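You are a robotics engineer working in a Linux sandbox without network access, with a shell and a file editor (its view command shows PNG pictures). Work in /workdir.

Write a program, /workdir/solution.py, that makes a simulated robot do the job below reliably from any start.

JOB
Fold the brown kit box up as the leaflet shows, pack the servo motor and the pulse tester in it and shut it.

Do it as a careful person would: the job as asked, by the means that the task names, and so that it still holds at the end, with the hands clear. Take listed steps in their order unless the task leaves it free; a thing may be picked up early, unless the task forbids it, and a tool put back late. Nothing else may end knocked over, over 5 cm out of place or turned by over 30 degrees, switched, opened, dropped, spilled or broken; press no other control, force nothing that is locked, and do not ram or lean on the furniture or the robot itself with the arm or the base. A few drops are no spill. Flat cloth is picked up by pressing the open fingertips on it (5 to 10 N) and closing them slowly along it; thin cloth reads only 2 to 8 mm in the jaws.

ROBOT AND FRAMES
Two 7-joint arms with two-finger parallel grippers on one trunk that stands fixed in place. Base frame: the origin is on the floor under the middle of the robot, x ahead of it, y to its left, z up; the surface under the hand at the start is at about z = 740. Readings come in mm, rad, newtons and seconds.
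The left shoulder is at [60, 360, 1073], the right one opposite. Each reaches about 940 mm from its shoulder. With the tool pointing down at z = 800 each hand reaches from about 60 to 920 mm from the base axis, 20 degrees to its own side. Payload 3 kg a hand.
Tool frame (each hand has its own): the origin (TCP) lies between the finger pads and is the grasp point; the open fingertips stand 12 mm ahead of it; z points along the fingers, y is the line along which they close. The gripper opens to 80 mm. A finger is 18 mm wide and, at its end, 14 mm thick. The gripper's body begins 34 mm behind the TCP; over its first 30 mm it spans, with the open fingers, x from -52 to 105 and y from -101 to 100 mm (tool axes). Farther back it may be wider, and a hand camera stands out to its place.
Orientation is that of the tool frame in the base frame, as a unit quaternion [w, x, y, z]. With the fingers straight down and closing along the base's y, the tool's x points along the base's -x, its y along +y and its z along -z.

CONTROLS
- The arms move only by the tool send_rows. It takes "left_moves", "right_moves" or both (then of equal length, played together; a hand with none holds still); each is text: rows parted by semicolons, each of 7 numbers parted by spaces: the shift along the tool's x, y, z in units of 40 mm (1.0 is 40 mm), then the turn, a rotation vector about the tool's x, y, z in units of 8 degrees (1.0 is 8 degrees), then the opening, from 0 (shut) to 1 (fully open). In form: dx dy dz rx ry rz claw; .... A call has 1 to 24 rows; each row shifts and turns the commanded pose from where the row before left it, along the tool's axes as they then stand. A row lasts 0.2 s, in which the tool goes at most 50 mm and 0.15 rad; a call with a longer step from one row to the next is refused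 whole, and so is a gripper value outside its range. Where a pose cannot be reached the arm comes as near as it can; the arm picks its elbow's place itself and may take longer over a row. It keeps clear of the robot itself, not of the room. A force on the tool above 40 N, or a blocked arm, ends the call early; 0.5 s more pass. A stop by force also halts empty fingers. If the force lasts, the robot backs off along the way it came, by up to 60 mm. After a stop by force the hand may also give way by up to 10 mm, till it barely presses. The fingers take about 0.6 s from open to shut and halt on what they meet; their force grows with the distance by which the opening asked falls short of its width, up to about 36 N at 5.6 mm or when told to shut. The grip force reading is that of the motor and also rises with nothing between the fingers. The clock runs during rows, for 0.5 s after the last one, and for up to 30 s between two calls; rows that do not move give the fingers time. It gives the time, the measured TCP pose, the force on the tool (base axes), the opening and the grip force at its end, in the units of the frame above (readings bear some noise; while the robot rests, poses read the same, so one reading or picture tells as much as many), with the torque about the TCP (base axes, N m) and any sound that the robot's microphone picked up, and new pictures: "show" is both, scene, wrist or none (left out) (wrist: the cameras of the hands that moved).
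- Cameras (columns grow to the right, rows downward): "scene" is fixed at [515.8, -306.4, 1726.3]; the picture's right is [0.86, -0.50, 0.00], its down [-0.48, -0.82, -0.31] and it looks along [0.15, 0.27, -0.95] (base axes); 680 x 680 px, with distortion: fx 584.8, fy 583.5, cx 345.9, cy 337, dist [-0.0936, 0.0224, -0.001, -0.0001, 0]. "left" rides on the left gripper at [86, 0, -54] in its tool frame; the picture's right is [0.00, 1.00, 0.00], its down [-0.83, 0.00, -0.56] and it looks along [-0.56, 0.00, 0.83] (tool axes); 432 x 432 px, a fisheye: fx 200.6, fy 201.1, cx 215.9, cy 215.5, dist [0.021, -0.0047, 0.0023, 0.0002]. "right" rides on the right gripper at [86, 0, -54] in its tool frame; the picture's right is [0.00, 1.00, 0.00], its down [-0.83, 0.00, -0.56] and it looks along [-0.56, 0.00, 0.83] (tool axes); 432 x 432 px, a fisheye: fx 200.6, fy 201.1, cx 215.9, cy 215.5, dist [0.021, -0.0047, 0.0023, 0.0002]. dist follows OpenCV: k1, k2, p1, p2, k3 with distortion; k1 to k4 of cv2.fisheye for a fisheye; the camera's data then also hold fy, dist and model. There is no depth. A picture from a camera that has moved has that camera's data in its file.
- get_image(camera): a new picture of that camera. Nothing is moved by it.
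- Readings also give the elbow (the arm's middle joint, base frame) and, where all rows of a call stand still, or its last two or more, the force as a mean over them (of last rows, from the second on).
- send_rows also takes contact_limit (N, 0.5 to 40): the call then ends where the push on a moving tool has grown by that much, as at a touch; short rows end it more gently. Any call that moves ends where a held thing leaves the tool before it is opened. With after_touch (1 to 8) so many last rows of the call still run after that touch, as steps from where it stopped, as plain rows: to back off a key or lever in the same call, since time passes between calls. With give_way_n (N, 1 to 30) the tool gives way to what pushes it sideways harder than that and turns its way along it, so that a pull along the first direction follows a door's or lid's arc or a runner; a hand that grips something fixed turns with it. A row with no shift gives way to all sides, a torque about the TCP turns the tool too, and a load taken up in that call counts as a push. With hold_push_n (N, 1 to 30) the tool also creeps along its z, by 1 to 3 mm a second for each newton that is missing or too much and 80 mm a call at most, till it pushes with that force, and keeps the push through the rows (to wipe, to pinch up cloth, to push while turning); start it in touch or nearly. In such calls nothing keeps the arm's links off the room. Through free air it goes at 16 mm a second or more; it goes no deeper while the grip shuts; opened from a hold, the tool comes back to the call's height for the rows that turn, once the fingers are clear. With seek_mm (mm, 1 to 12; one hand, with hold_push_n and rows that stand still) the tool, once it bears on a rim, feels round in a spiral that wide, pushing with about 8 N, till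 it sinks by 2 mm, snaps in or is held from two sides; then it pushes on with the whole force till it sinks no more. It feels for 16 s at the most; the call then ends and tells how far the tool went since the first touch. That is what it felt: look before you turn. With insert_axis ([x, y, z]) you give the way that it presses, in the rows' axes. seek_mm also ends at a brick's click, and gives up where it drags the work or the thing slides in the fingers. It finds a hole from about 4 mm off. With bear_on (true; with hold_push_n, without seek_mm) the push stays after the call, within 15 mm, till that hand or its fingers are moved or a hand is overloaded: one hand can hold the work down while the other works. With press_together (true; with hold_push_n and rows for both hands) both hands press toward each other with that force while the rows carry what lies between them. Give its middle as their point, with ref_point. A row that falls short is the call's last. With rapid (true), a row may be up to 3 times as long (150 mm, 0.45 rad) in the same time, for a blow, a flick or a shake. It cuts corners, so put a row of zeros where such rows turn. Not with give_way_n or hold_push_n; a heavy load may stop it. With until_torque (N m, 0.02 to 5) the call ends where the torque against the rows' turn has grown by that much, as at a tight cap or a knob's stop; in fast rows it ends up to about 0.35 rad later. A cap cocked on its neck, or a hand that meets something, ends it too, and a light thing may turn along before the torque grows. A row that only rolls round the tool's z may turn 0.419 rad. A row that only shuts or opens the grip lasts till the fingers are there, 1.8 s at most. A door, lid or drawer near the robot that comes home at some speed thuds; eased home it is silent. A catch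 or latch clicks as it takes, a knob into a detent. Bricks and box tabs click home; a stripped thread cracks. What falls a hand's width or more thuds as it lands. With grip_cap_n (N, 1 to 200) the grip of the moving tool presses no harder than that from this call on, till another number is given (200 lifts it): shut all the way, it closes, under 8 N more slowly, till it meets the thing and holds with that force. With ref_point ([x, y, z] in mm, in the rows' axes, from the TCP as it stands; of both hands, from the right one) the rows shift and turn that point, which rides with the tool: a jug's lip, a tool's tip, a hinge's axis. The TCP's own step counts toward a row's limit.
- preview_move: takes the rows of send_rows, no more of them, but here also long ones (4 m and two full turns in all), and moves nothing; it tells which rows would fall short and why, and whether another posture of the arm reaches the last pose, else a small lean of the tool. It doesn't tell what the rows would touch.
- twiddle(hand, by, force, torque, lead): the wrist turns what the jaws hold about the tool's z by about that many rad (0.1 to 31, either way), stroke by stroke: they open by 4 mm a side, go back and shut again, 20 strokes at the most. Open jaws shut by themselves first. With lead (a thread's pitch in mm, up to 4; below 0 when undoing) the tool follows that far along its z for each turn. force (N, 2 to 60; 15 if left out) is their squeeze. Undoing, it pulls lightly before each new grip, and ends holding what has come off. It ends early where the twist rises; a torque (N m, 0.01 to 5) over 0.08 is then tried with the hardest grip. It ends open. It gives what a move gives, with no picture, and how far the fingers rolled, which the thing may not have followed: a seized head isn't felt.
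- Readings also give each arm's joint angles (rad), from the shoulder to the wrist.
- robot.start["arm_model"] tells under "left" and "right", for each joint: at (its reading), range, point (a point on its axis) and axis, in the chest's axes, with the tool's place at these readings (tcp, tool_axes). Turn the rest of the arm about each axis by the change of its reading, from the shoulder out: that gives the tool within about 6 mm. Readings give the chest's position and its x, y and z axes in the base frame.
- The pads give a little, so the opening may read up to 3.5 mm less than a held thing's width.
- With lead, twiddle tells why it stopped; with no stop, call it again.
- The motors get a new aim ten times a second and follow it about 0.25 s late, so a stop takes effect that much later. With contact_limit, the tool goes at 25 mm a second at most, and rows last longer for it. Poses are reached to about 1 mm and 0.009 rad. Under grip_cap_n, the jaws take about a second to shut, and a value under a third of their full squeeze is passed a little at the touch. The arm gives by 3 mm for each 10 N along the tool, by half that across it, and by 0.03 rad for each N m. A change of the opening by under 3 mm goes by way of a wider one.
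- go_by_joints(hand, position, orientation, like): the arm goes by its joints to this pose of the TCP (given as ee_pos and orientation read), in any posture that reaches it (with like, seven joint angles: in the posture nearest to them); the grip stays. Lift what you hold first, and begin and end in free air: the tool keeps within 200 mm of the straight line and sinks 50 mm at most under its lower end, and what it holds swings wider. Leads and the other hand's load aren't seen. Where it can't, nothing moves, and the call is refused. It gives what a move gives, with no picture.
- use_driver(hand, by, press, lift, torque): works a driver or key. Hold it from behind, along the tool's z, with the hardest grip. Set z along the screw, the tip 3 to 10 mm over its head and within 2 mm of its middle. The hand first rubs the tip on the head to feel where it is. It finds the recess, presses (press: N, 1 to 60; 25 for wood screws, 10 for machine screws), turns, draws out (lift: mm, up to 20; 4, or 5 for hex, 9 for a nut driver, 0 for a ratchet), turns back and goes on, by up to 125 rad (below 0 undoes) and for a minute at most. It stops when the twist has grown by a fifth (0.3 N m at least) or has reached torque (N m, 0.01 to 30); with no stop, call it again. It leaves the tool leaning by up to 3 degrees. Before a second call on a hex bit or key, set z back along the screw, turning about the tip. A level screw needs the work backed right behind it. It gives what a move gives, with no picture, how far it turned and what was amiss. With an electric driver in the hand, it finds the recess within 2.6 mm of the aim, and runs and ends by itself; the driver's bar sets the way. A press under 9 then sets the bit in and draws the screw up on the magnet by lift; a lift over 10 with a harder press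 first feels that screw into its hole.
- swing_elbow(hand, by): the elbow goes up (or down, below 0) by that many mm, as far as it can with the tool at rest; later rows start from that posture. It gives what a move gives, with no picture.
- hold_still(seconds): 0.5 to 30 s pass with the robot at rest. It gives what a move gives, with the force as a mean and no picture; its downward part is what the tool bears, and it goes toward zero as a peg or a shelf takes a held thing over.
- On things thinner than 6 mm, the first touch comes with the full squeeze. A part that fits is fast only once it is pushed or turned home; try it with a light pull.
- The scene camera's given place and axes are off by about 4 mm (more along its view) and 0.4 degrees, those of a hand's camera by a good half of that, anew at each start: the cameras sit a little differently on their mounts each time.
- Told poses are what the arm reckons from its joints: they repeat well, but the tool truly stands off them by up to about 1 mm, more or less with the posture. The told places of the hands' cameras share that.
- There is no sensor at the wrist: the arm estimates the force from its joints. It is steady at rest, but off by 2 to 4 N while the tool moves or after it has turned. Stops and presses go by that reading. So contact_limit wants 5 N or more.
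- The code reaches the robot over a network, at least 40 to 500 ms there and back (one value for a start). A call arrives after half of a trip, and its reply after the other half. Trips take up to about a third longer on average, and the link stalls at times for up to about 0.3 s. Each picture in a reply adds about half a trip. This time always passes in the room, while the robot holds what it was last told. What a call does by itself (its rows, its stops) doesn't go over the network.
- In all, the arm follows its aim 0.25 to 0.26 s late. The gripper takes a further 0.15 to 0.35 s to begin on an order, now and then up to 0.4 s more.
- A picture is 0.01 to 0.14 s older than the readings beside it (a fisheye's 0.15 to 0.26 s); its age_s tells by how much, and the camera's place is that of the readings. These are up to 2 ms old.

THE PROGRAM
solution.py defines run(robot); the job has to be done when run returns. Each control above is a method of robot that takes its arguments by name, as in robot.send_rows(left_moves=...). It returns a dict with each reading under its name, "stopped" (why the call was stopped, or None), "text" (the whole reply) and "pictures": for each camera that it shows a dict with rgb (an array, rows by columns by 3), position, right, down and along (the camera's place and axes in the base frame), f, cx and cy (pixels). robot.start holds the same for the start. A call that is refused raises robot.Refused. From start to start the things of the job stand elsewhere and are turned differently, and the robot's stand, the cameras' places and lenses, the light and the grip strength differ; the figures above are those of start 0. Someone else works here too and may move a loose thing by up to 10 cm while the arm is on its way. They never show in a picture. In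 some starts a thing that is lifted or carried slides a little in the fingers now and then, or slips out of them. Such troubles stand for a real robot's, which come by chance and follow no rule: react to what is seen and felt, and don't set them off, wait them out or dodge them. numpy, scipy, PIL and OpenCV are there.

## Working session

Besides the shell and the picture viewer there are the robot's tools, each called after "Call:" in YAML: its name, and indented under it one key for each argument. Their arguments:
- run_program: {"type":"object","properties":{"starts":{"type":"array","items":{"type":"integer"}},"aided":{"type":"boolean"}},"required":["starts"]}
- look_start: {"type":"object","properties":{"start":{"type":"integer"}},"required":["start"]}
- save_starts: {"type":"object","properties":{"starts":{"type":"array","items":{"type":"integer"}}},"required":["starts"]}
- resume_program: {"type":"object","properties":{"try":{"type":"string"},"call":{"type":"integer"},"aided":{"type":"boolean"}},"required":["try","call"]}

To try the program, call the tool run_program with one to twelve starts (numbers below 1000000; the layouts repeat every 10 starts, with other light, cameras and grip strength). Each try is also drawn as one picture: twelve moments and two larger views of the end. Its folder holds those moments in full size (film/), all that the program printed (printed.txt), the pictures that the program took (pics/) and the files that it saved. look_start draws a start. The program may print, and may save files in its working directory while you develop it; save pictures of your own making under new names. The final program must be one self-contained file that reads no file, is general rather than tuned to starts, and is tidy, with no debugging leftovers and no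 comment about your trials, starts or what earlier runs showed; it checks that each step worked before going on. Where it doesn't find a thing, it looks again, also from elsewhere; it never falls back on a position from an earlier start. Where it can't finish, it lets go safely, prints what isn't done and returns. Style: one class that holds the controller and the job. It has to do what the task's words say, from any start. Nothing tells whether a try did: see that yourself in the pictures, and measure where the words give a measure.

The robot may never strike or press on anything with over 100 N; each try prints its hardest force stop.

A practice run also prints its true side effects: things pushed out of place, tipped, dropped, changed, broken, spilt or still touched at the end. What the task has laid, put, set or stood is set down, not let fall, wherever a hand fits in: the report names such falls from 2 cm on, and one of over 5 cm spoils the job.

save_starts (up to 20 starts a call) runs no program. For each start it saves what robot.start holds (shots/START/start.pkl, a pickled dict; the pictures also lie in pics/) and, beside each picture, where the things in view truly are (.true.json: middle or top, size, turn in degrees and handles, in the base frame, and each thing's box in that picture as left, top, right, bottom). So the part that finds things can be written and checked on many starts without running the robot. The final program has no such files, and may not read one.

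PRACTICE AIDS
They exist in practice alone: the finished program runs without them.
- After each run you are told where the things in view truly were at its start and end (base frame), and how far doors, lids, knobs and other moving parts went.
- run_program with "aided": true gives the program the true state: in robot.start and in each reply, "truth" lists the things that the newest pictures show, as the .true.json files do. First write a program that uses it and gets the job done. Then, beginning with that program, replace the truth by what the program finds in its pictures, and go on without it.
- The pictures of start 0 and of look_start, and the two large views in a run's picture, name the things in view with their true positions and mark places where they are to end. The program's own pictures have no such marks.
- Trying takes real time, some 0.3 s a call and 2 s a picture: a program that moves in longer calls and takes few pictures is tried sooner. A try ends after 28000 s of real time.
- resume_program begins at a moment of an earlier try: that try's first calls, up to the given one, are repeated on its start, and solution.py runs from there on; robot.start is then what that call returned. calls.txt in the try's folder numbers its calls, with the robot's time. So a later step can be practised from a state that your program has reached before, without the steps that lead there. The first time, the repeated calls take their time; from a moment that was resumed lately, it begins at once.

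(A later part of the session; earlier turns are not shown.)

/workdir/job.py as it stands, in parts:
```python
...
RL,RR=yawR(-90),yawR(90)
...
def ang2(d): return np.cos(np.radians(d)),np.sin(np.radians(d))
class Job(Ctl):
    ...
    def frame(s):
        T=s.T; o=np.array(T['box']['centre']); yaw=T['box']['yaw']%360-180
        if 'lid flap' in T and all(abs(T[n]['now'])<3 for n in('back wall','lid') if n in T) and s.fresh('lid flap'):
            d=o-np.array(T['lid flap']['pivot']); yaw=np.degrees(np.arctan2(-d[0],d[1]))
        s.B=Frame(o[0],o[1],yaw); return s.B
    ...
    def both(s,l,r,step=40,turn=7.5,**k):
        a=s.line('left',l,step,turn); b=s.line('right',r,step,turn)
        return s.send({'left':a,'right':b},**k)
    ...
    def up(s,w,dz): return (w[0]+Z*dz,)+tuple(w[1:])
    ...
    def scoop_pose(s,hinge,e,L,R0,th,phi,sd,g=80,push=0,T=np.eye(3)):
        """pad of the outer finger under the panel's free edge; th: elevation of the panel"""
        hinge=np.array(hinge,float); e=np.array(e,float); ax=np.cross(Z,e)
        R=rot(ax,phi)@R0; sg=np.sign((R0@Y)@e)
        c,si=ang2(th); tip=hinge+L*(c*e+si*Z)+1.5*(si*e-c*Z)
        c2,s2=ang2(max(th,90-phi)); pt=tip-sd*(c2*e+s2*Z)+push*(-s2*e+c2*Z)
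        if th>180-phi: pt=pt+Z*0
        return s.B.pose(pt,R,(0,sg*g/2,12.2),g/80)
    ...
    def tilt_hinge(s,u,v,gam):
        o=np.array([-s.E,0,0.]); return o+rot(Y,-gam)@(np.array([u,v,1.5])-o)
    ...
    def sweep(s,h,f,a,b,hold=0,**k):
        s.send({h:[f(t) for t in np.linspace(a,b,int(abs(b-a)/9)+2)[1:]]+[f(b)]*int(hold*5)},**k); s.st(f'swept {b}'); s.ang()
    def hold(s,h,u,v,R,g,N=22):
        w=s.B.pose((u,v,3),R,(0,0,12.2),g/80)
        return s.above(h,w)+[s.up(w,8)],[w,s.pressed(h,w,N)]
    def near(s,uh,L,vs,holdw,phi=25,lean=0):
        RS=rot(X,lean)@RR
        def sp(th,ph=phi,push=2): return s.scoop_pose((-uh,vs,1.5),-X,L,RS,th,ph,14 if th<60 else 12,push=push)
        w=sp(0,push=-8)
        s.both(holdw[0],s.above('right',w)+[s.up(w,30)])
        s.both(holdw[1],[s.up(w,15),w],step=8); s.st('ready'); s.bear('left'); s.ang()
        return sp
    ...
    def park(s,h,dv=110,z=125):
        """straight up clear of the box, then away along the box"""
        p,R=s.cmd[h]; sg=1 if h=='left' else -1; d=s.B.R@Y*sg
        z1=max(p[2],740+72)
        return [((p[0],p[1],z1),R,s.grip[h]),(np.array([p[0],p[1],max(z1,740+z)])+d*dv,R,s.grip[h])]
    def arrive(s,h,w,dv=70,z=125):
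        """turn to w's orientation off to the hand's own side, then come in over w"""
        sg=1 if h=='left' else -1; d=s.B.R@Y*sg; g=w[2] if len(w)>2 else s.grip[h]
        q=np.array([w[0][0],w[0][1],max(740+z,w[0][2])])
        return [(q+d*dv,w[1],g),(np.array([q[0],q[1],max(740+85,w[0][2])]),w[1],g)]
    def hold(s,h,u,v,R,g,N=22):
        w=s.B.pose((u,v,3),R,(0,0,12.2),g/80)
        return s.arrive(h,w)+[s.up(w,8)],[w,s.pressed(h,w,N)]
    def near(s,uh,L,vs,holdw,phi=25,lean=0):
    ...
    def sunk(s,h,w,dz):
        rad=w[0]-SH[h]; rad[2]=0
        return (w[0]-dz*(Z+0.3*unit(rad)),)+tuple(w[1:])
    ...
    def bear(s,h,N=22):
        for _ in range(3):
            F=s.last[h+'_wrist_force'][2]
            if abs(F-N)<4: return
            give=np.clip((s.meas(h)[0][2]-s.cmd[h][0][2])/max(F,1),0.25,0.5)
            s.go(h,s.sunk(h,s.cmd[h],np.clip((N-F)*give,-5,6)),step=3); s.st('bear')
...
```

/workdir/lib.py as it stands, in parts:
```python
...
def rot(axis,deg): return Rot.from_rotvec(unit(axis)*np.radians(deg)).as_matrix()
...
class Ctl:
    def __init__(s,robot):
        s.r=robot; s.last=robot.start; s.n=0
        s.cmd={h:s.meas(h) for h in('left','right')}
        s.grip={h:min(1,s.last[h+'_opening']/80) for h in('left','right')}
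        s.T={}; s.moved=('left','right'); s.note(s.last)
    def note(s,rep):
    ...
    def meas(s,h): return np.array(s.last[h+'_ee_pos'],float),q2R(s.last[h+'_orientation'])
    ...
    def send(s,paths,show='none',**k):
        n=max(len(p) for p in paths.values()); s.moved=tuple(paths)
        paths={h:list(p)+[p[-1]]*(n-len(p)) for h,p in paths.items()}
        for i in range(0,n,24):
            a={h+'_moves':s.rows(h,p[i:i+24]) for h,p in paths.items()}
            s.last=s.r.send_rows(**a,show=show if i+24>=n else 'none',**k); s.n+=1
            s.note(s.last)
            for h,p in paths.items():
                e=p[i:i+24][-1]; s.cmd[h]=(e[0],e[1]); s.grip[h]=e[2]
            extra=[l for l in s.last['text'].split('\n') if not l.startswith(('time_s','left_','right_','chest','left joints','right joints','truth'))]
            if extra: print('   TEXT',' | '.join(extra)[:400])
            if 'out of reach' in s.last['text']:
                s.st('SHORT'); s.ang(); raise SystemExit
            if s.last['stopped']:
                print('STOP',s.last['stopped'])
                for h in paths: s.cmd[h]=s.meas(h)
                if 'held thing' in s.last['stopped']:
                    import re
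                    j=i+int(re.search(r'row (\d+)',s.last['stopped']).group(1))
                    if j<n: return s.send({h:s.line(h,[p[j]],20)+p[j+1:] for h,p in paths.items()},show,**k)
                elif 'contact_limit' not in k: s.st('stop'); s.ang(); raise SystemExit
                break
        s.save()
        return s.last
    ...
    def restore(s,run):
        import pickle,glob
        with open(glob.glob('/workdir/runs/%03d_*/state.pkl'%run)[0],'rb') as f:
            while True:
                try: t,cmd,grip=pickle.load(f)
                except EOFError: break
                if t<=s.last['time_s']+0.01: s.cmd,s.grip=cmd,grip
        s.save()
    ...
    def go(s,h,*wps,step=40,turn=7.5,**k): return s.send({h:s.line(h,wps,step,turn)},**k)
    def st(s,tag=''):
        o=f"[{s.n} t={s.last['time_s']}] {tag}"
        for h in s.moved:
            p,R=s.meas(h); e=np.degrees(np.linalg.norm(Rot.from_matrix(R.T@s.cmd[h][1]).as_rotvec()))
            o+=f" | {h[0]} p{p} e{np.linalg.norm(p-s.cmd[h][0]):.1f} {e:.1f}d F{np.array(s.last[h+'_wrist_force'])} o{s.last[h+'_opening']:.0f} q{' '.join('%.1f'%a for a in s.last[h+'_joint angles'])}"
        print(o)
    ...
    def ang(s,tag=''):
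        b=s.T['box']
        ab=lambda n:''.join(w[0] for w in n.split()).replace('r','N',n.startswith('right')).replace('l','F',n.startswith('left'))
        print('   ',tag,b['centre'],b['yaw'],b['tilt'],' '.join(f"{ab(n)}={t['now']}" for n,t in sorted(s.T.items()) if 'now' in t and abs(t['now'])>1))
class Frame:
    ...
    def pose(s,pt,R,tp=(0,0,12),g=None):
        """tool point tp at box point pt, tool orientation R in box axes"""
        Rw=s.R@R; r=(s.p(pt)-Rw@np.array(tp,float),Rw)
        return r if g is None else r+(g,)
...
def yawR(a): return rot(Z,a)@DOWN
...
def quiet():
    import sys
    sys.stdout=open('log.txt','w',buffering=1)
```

```bash
cd /workdir; cat >> job.py <<'E'
    edge=539.
    def drag(s,G,u=0):
        B=s.frame()
        P=lambda F,z,g: F.pose((u,83,z),yawR(0),(0,0,12.2),g/80)
        s.go('left',P(B,75,40),P(B,22,40),step=25); s.go('left',*[P(B,22,0)]*3,grip_cap_n=200); s.st('pinch'); s.ang()
        s.go('left',P(G,22,0),step=15,turn=2); s.st('dragged'); s.ang()
        s.go('left',*[P(G,22,40)]*3,P(G,80,40),step=25); s.ang()
    def rocker(s,uc,v,gam,sink,dz=0):
        Rg=rot(Y,-gam); o=np.array([-s.E,0,0.])
        pt=o+Rg@(np.array([uc,v,3+dz])-o)
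        return s.sunk('left',s.B.pose(pt,Rg@RL,(0,0,12.2),1),sink)
    def far(s,uh,L,uc,vh,vs,lean=0,gam=9,phi=18):
        B=s.frame(); s.E=B.o[0]-s.edge
        RS=rot(X,lean)@RR
        def sp(g,th,sd,push,phi=phi): return s.scoop_pose(s.tilt_hinge(uh,vs,g),X,L,RS,th,phi,sd,push=push)
        sd=(s.tilt_hinge(uh+L,vs,gam)[2]-1.5-14*ang2(phi)[1]-2.5-9*ang2(lean)[1])/ang2(phi)[0]
        w=s.rocker(uc,vh,0,0,6); w2=sp(gam,gam,sd,-12)
        s.both(s.park('left',30),s.park('right',30))
        s.both(s.arrive('left',w)+[w],s.arrive('right',w2)+[s.up(w2,10)])
        s.both([s.rocker(uc,vh,0,0),s.rocker(uc,vh,0,4)]+[s.rocker(uc,vh,g,4) for g in np.linspace(0,gam,4)[1:]],[w2],step=5); s.st('tilted'); s.ang()
        s.go('right',sp(gam,gam,sd,3),step=5); s.st('touch'); s.ang()
        ts=np.linspace(0,1,6)[1:]
        s.send({'left':[s.rocker(uc,vh,gam*(1-t),4+4*t) for t in ts],'right':[sp(gam*(1-t),gam+(38-gam)*t,sd+(12-sd)*t,4) for t in ts]}); s.st('flat'); s.bear('left',25); s.ang()
        return lambda th,ph=None: sp(0,th,12 if th<60 else 10,2,ph or phi)
    def flap_pose(s,th,phi=25,push=2,u=-53,sd=12):
        R=rot(X,phi)@RR
        c,si=ang2(th); e=-Y; tip=np.array([u,-297.5,1.5])+39.5*(c*e+si*Z)+1.5*(si*e-c*Z)
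        c2,s2=ang2(max(th,90-phi)); pt=tip-sd*(c2*e+s2*Z)+push*(-s2*e+c2*Z)
        return s.B.pose(pt,R,(-9,-47,12.2),1)
E
cat > solution.py <<'E'
import sys
sys.path.insert(0,'/workdir')
from job import *
def run(robot):
    quiet()
    c=Job(robot); c.restore(23)
    c.frame(); c.go('right',*c.park('right',140))
    c.drag(Frame(572,-25,0))
    f=c.far(77,39.5,-23,-153,-258,lean=15)
    c.sweep('right',f,38,120)
    c.sweep('right',lambda t:f(t,np.interp(t,[120,175],[18,6])),120,175,hold=2,show='both')
    c.sweep('right',lambda t:f(t,np.interp(t,[120,175],[18,6])),175,85)
    c.frame()
    f=c.near(77,39.5,-262,c.hold('left',12,-160,RL,40),lean=15)
    c.sweep('right',f,0,120)
    c.sweep('right',lambda t:f(t,np.interp(t,[120,175],[25,6])),120,175,hold=2,show='both')
    c.sweep('right',lambda t:f(t,np.interp(t,[120,175],[25,6])),175,85)
    c.frame()
    w=c.flap_pose(0,push=-10)
    c.go('right',*c.park('right',60),*c.arrive('right',w,10),c.up(w,30)); c.go('right',w,step=10); c.st('ready'); c.ang()
    c.sweep('right',c.flap_pose,0,100,show='both')
    c.sweep('right',c.flap_pose,100,45,show='both')
E
```

```text
(no output)
```

Call:
resume_program:
  try: "runs/023_start0"
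  call: 79
  aided: true

```text
start 0: the program ran to its end; ended at 259 s after 26 calls; force stops 0; side effects: kit box lid is still touched; kit box flap is still touched; picture: runs/024_start0/film.png
truly, at the start (base frame, mm): brown kit box middle [680.0, -113.0, 741.0], turned 177.0 degrees; servo motor middle [675.0, 140.0, 750.0], turned 103.0 degrees; brown kit box inside top [680.0, -115.0, 743.0], turned 177.0 degrees; pulse tester middle [881.0, 118.0, 750.0], turned -160.0 degrees; brown kit box right back ear middle [569.0, -218.0, 741.0], turned to 0.0 degrees (shut 90.0, open 0.0); brown kit box right lid wing middle [574.0, -328.0, 741.0], turned to 0.0 degrees (shut 90.0, open 0.0); brown kit box lid middle [670.0, -329.0, 741.0], turned to 0.0 degrees (shut 90.0, open 0.0); brown kit box back wall middle [675.0, -224.0, 741.0], turned to -0.0 degrees (shut 90.0, open 0.0); brown kit box right side middle [574.0, -108.0, 741.0], turned to 0.0 degrees (shut 90.0, open 0.0); brown kit box lid flap middle [666.0, -430.0, 741.0], turned to 0.0 degrees (shut 90.0, open 0.0); brown kit box left lid wing middle [765.0, -336.0, 741.0], turned to 0.0 degrees (shut 90.0, open 0.0); brown kit box left back ear middle [780.0, -228.0, 741.0], turned to 0.0 degrees (shut 90.0, open 0.0); clogged carbon filter middle [660.0, 310.0, 754.0], turned -99.0 degrees; brown kit box right front ear middle [579.0, 4.0, 741.0], turned to -0.0 degrees (shut 90.0, open 0.0); brown kit box left side middle [785.0, -118.0, 741.0], turned to 0.0 degrees (shut 90.0, open 0.0); brown kit box front wall middle [685.0, -2.0, 741.0], turned to -0.0 degrees (shut 90.0, open 0.0)
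truly, at the end (base frame, mm): brown kit box middle [577.0, -26.0, 742.0], turned 178.0 degrees; servo motor middle [675.0, 140.0, 750.0], turned 103.0 degrees; brown kit box inside top [577.0, -27.0, 743.0], turned 178.0 degrees; pulse tester middle [881.0, 118.0, 750.0], turned -160.0 degrees; brown kit box back wall middle [573.0, -136.0, 741.0], turned to -0.1 degrees (shut 90.0, open 0.0); brown kit box lid middle [569.0, -242.0, 741.0], turned to 0.2 degrees (shut 90.0, open 0.0); brown kit box left back ear middle [629.0, -116.0, 766.0], turned to 79.5 degrees (shut 90.0, open 0.0); brown kit box left lid wing middle [647.0, -248.0, 760.0], turned to 85.9 degrees (shut 90.0, open 0.0); brown kit box right back ear middle [518.0, -112.0, 766.0], turned to 79.6 degrees (shut 90.0, open 0.0); brown kit box lid flap middle [566.0, -334.0, 758.0], turned to 56.4 degrees (shut 90.0, open 0.0); brown kit box right lid wing middle [474.0, -242.0, 741.0], turned to -1.4 degrees (shut 90.0, open 0.0); brown kit box left side middle [659.0, -28.0, 766.0], turned to 88.8 degrees (shut 90.0, open 0.0); brown kit box right side middle [495.0, -23.0, 766.0], turned to 88.8 degrees (shut 90.0, open 0.0); brown kit box inner wall middle [580.0, 54.0, 767.0], turned to 97.4 degrees (shut 90.0, open 0.0); brown kit box wall top middle [580.0, 58.0, 790.0], turned to 81.7 degrees (shut 90.0, open 0.0); brown kit box front wall middle [580.0, 61.0, 766.0], turned to 89.5 degrees (shut 90.0, open 0.0)
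truly, parts that move: brown kit box right back ear turns from 90 (shut) to 0 (open) degrees: 0 at the start, 0 to 79.6 on the way, 79.6 at the end; brown kit box right lid wing turns from 90 (shut) to 0 (open) degrees: 0 at the start, -14.4 to 0 on the way, -1.4 at the end; brown kit box lid turns from 90 (shut) to 0 (open) degrees: 0 at the start, 0 to 1.9 on the way, 0.2 at the end; brown kit box back wall turns from 90 (shut) to 0 (open) degrees: -0 at the start, -0.3 to -0 on the way, -0.1 at the end; brown kit box right side turns from 90 (shut) to 0 (open) degrees: 0 at the start, 0 to 88.9 on the way, 88.8 at the end; brown kit box lid flap turns from 90 (shut) to 0 (open) degrees: 0 at the start, 0 to 100.9 on the way, 56.4 at the end; brown kit box left lid wing turns from 90 (shut) to 0 (open) degrees: 0 at the start, 0 to 153 on the way, 85.9 at the end; brown kit box left back ear turns from 90 (shut) to 0 (open) degrees: 0 at the start, 0 to 79.6 on the way, 79.5 at the end
```

```bash
cd /workdir; cat runs/024*/log.txt | sed 's/fw=89.4 iw=96.1 //; s/ Fbe=79.6 Ffe=89.6//; s/ Nbe=79.6 Nfe=89.6//; s/ wt=83.0//' | cut -c1-400; tail -1 runs/024*/calls.txt
```

```text
[3 t=196.1] pinch | l p[582.2 -32.1 773.8] e0.5 0.2d F[ 0.6 -0.6 -0.9] o9 q0.1 0.9 0.6 1.7 -0.8 0.8 1.1
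     [583.0, -116.0, 742.0] 180.0 0 fw=89.6 iw=97.4 Fbe=79.6 Fs=88.9 Ns=88.9 wt=83.1
[4 t=198.7] dragged | l p[571.7  58.3 774. ] e0.5 0.3d F[ 0.6 -1.  -1.2] o9 q-0.1 0.8 0.7 2.0 -0.8 0.6 1.0
     [573.0, -25.0, 742.0] -180.0 0 fw=89.6 iw=97.5 Fbe=79.6 Fs=88.9 Ns=88.9
     [573.0, -26.0, 742.0] -180.0 0 fw=89.5 iw=97.3 Fbe=79.6 Fs=88.9 Ns=88.9 wt=81.7
[8 t=209.7] tilted | l p[ 548.5 -178.3  756.9] e4.4 0.3d F[1.8 3.2 7.1] o80 q0.3 1.2 0.8 1.4 -1.1 0.9 -0.2 | r p[ 662.4 -285.   778.9] e10.2 0.4d F[ 2.6 -1.4 -0.8] o80 q-0.9 1.3 1.2 1.7 -0.9 1.3 -1.0
     [572.0, -26.0, 747.0] -180.0 9 fw=89.5 iw=97.3 Fbe=79.6 Fs=88.9 Ns=88.9 wt=81.7
[9 t=211.2] touch | r p[ 649.9 -286.6  784. ] e10.8 0.5d F[ 7.6 -5.2 -1.1] o80 q-0.9 1.3 1.2 1.7 -0.9 1.2 -1.0
     [573.0, -26.0, 747.0] 179.0 9 fw=89.5 iw=97.3 Fbe=79.6 Flw=2.8 Fs=88.9 Ns=88.9 wt=81.7
[10 t=213.2] flat | l p[ 549.6 -179.6  755.8] e8.9 1.2d F[-2.4  4.3 17. ] o80 q0.3 1.2 0.8 1.3 -1.0 1.0 -0.3 | r p[ 643.5 -286.5  786.9] e9.2 0.6d F[ 6.5 -4.8 -5. ] o80 q-0.9 1.3 1.2 1.7 -0.9 1.2 -1.0
[11 t=214.5] bear | l p[ 549.6 -179.6  755.4] e12.7 1.3d F[-0.2  2.9 21.7] o80 q0.3 1.2 0.8 1.3 -1.0 1.0 -0.3
     [576.0, -26.0, 742.0] 179.0 1 fw=89.5 iw=97.3 Fbe=79.6 Flw=35.6 Fs=88.9 l=1.1 Ns=88.9 wt=81.7
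[12 t=217.5] swept 120 | r p[ 604.7 -284.9  802.5] e12.8 0.7d F[6.1 0.4 1.9] o80 q-1.0 1.3 1.2 1.9 -0.9 1.2 -0.9
     [577.0, -27.0, 742.0] 178.0 0 fw=89.5 iw=97.3 Fbe=79.6 Flw=102.1 Fs=88.9 Ns=88.9 wt=81.7
[13 t=221.8] swept 175 | r p[ 584.9 -284.6  771.9] e12.8 0.4d F[ 3.4 -2.1  4.5] o80 q-1.1 1.3 1.2 2.1 -1.2 0.9 -0.8
     [577.0, -27.0, 742.0] 178.0 0 fw=89.5 iw=97.3 Fbe=79.6 Flw=153.0 Fs=88.9 Ns=88.9 wt=81.7
[14 t=225.3] swept 85 | r p[ 619.9 -285.5  804.6] e10.3 0.5d F[ 3.2 -2.4 -1.1] o80 q-1.0 1.3 1.2 1.9 -0.9 1.2 -0.9
     [577.0, -26.0, 742.0] 178.0 0 fw=89.5 iw=97.3 Fbe=79.6 Flw=86.0 Fs=88.9 Ns=88.9 wt=81.7
[17 t=232.5] ready | l p[ 583.8 -185.7  755.6] e4.5 0.4d F[1.2 3.  6.6] o40 q0.3 1.3 0.8 1.1 -0.9 1.1 -0.4 | r p[ 483.1 -286.   762.5] e11.3 0.3d F[ 2.  -2.2  4.5] o80 q-1.5 1.3 1.1 2.6 -2.3 0.7 -0.2
[18 t=234.2] bear | l p[ 583.9 -185.6  755.3] e10.5 0.5d F[ 0.   3.8 16.1] o40 q0.3 1.3 0.8 1.1 -0.9 1.1 -0.4
[19 t=235.5] bear | l p[ 583.9 -185.6  755.2] e13.4 0.6d F[ 0.7  3.1 20.5] o40 q0.3 1.3 0.8 1.1 -0.9 1.1 -0.4
     [576.0, -26.0, 742.0] 178.0 0 fw=89.5 iw=97.3 Fbe=79.5 Flw=86.0 Fs=88.9 Nlw=-14.4 Ns=88.9 wt=81.7
[20 t=239.3] swept 120 | r p[ 537.9 -288.8  802.2] e9.7 0.4d F[ 2.2 -2.8 -1.8] o80 q-1.4 1.3 1.2 2.5 -2.0 0.6 -0.4
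     [576.0, -26.0, 742.0] 178.0 0 fw=89.5 iw=97.3 Fbe=79.5 Flw=86.0 Fs=88.9 Nlw=-1.5 Ns=88.9 wt=81.7
[21 t=243.6] swept 175 | r p[ 558.4 -289.5  769.1] e10.0 0.4d F[ 2.7 -3.  -0.7] o80 q-1.3 1.3 1.2 2.3 -1.5 0.8 -0.6
     [576.0, -26.0, 742.0] 178.0 0 fw=89.5 iw=97.3 Fbe=79.5 Flw=86.0 Fs=88.9 Nlw=-1.4 Ns=88.9 wt=81.7
[22 t=247.2] swept 85 | r p[ 521.6 -287.3  806.8] e10.5 0.2d F[ 0.8 -3.4 -0.6] o80 q-1.4 1.2 1.2 2.5 -2.1 0.6 -0.3
     [576.0, -26.0, 742.0] 178.0 0 fw=89.5 iw=97.3 Fbe=79.5 Flw=86.0 Fs=88.9 Nlw=-1.4 Ns=88.9 wt=81.7
[24 t=252.1] ready | r p[ 466.3 -374.5  741.1] e9.4 0.3d F[ 2.5 -0.8 -0.2] o80 q-1.6 1.2 1.0 2.5 -1.3 0.7 -1.0
     [576.0, -26.0, 742.0] 178.0 0 fw=89.5 iw=97.4 Fbe=79.5 Flw=86.0 Fs=88.8 Nlw=-1.4 Ns=88.9 wt=81.7
[25 t=255.5] swept 100 | r p[ 467.7 -327.4  785.5] e9.8 0.1d F[ 2.5 -5.  -1.5] o80 q-1.6 1.2 1.1 2.5 -1.3 0.7 -0.9
     [577.0, -26.0, 742.0] 178.0 0 fw=89.5 iw=97.4 Fbe=79.5 Flw=86.0 Fs=88.8 lf=100.9 Nlw=-1.4 Ns=88.8 wt=81.7
[26 t=258.2] swept 45 | r p[ 466.7 -353.8  775.4] e10.0 0.3d F[ 4.  -0.7 -1.5] o80 q-1.6 1.2 1.1 2.5 -1.3 0.7 -1.0
     [577.0, -26.0, 742.0] 178.0 0 fw=89.5 iw=97.4 Fbe=79.5 Flw=86.0 Fs=88.8 lf=56.4 Nlw=-1.4 Ns=88.8 wt=81.7
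105 258.2 s send_rows
```

```bash
cd /workdir; python3 - <<'E'
s=open('/workdir/lib.py').read()
s=s.replace("for h in paths: s.cmd[h]=s.meas(h)","for h in s.cmd: s.cmd[h]=s.meas(h)")
s=s.replace("""if 'now' in t and abs(t['now'])>1))""","""if 'now' in t and abs(t['now']-s.shown.get(n,0))>1))
        for n,t in s.T.items():
            if 'now' in t and abs(t['now']-s.shown.get(n,0))>1: s.shown[n]=t['now']""")
s=s.replace("s.T={}; s.moved","s.T={}; s.shown={}; s.moved")
open('/workdir/lib.py','w').write(s)
s=open('/workdir/solution.py').read()
s=s.replace("""c.restore(23)
    c.frame(); c.go('right',*c.park('right',140))
    c.drag(Frame(572,-25,0))
""","""c.restore(24); c.cmd['right']=c.meas('right'); c.frame()
""")
open('/workdir/solution.py','w').write(s)
E
```

```text
(no output)
```

Call:
resume_program:
  try: "runs/024_start0"
  call: 84
  aided: true

```text
start 0: the program ran to its end; ended at 259 s after 21 calls; force stops 0; side effects: kit box lid is still touched; picture: runs/025_start0/film.png
truly, at the start (base frame, mm): brown kit box middle [680.0, -113.0, 741.0], turned 177.0 degrees; servo motor middle [675.0, 140.0, 750.0], turned 103.0 degrees; brown kit box inside top [680.0, -115.0, 743.0], turned 177.0 degrees; pulse tester middle [881.0, 118.0, 750.0], turned -160.0 degrees; brown kit box right back ear middle [569.0, -218.0, 741.0], turned to 0.0 degrees (shut 90.0, open 0.0); brown kit box right lid wing middle [574.0, -328.0, 741.0], turned to 0.0 degrees (shut 90.0, open 0.0); brown kit box lid middle [670.0, -329.0, 741.0], turned to 0.0 degrees (shut 90.0, open 0.0); brown kit box back wall middle [675.0, -224.0, 741.0], turned to -0.0 degrees (shut 90.0, open 0.0); brown kit box right side middle [574.0, -108.0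, 741.0], turned to 0.0 degrees (shut 90.0, open 0.0); brown kit box lid flap middle [666.0, -430.0, 741.0], turned to 0.0 degrees (shut 90.0, open 0.0); brown kit box left lid wing middle [765.0, -336.0, 741.0], turned to 0.0 degrees (shut 90.0, open 0.0); brown kit box left back ear middle [780.0, -228.0, 741.0], turned to 0.0 degrees (shut 90.0, open 0.0); clogged carbon filter middle [660.0, 310.0, 754.0], turned -99.0 degrees; brown kit box right front ear middle [579.0, 4.0, 741.0], turned to -0.0 degrees (shut 90.0, open 0.0); brown kit box left side middle [785.0, -118.0, 741.0], turned to 0.0 degrees (shut 90.0, open 0.0); brown kit box front wall middle [685.0, -2.0, 741.0], turned to -0.0 degrees (shut 90.0, open 0.0)
truly, at the end (base frame, mm): brown kit box middle [577.0, -26.0, 742.0], turned 178.0 degrees; servo motor middle [675.0, 140.0, 750.0], turned 103.0 degrees; brown kit box inside top [577.0, -27.0, 743.0], turned 178.0 degrees; pulse tester middle [881.0, 118.0, 750.0], turned -160.0 degrees; brown kit box back wall middle [573.0, -136.0, 741.0], turned to -0.1 degrees (shut 90.0, open 0.0); brown kit box lid middle [570.0, -242.0, 741.0], turned to 0.2 degrees (shut 90.0, open 0.0); brown kit box left back ear middle [629.0, -115.0, 766.0], turned to 79.5 degrees (shut 90.0, open 0.0); brown kit box left lid wing middle [645.0, -247.0, 760.0], turned to 97.5 degrees (shut 90.0, open 0.0); brown kit box right back ear middle [519.0, -112.0, 766.0], turned to 79.6 degrees (shut 90.0, open 0.0); brown kit box lid flap middle [567.0, -335.0, 757.0], turned to 51.4 degrees (shut 90.0, open 0.0); brown kit box right lid wing middle [496.0, -243.0, 760.0], turned to 98.1 degrees (shut 90.0, open 0.0); brown kit box left side middle [659.0, -28.0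, 766.0], turned to 88.8 degrees (shut 90.0, open 0.0); brown kit box right side middle [495.0, -23.0, 766.0], turned to 88.8 degrees (shut 90.0, open 0.0); brown kit box inner wall middle [579.0, 54.0, 767.0], turned to 97.4 degrees (shut 90.0, open 0.0); brown kit box wall top middle [579.0, 58.0, 790.0], turned to 81.7 degrees (shut 90.0, open 0.0); brown kit box front wall middle [579.0, 61.0, 766.0], turned to 89.5 degrees (shut 90.0, open 0.0)
truly, parts that move: brown kit box right back ear turns from 90 (shut) to 0 (open) degrees: 0 at the start, 0 to 79.6 on the way, 79.6 at the end; brown kit box right lid wing turns from 90 (shut) to 0 (open) degrees: 0 at the start, -0.2 to 172 on the way, 98.1 at the end; brown kit box lid turns from 90 (shut) to 0 (open) degrees: 0 at the start, 0 to 2.6 on the way, 0.2 at the end; brown kit box back wall turns from 90 (shut) to 0 (open) degrees: -0 at the start, -0.2 to -0 on the way, -0.1 at the end; brown kit box right side turns from 90 (shut) to 0 (open) degrees: 0 at the start, 0 to 88.9 on the way, 88.8 at the end; brown kit box lid flap turns from 90 (shut) to 0 (open) degrees: 0 at the start, 0 to 100.5 on the way, 51.4 at the end; brown kit box left lid wing turns from 90 (shut) to 0 (open) degrees: 0 at the start, 0 to 172 on the way, 97.5 at the end; brown kit box left back ear turns from 90 (shut) to 0 (open) degrees: 0 at the start, 0 to 79.6 on the way, 79.5 at the end
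```

```bash
cd /workdir; cat runs/025*/log.txt | sed 's/ q[-0-9. ]*//g' | cut -c1-400; tail -1 runs/025*/calls.txt
```

```text
[3 t=209.3] tilted | l p[ 548.4 -178.3  756.9] e4.3 0.4d F[3.4 1.6 7. ] o80| r p[ 660.3 -286.7  770.2] e1.3 0.4d F[ 2.3 -1.1  0.6] o80
     [572.0, -26.0, 747.0] -180.0 9 fw=89.5 iw=97.3 Fbe=79.6 Fs=88.9 Nbe=79.6 Ns=88.9 wt=81.7
[4 t=210.9] touch | r p[ 647.2 -288.3  774.1] e1.6 0.6d F[ 6.3 -4.3 -0.8] o80
     [574.0, -26.0, 747.0] 179.0 9 Flw=1.5
[5 t=212.8] flat | l p[ 549.7 -179.7  756.3] e9.4 1.3d F[-1.6  3.5 16.2] o80| r p[ 641.7 -289.   777.4] e2.3 0.7d F[10.1 -5.8 -4.5] o80
[6 t=214.3] bear | l p[ 549.7 -179.5  755.6] e13.3 1.4d F[-1.3  2.5 22.6] o80
     [576.0, -26.0, 742.0] 178.0 1 Flw=32.2 l=1.3
[7 t=217.2] swept 120 | r p[ 603.3 -288.5  791.1] e2.6 0.7d F[ 9.7 -4.3 -1.9] o80
     [578.0, -27.0, 742.0] 178.0 1 Flw=108.6
[8 t=221.6] swept 175 | r p[ 582.7 -286.7  763.6] e4.2 0.7d F[ 1.6 -2.7  7.5] o80
     [578.0, -27.0, 742.0] 178.0 0 Flw=172.0 l=0.2
[9 t=225.1] swept 85 | r p[ 617.7 -287.2  795. ] e1.0 0.4d F[ 3.1 -2.2 -0.5] o80
     [578.0, -27.0, 742.0] 178.0 0 Flw=97.6
[12 t=232.4] ready | l p[ 583.8 -186.9  755.2] e4.2 0.1d F[1.3 2.  6.7] o40| r p[ 480.6 -288.8  751.1] e0.6 0.1d F[ 1.6 -2.3 -1.2] o80
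[13 t=234.1] bear | l p[ 583.8 -186.9  755.1] e10.3 0.3d F[ 0.2  3.8 16. ] o40
[14 t=235.5] bear | l p[ 583.8 -186.9  755. ] e13.3 0.4d F[ 0.9  3.7 20.7] o40
     [577.0, -26.0, 742.0] 178.0 0 
[15 t=239.3] swept 120 | r p[ 534.3 -290.9  794.2] e2.2 0.4d F[-2.1 -3.9  1.6] o80
     [576.0, -26.0, 742.0] 178.0 0 Nlw=119.0
[16 t=243.6] swept 175 | r p[ 555.9 -291.3  764. ] e4.7 0.4d F[ 1.3 -3.6 10.7] o80
     [576.0, -26.0, 742.0] 178.0 0 Nlw=172.0
[17 t=247.2] swept 85 | r p[ 519.5 -290.7  796.5] e0.7 0.2d F[ 0.9 -3.2 -0.5] o80
     [576.0, -26.0, 742.0] 178.0 0 Nlw=98.1
[19 t=252.1] ready | r p[ 465.6 -377.7  731.2] e1.3 0.3d F[ 2.6 -0.6 -0.3] o80
     [576.0, -26.0, 742.0] 178.0 0 
[20 t=255.5] swept 100 | r p[ 467.4 -329.7  776.4] e1.2 0.2d F[ 3.3 -5.7 -0.6] o80
     [577.0, -26.0, 742.0] 178.0 0 lf=100.5
[21 t=258.2] swept 45 | r p[ 466.4 -356.3  765.2] e0.8 0.2d F[ 3.8 -0.3 -1.3] o80
     [577.0, -26.0, 742.0] 178.0 0 lf=51.4
105 258.2 s send_rows
```

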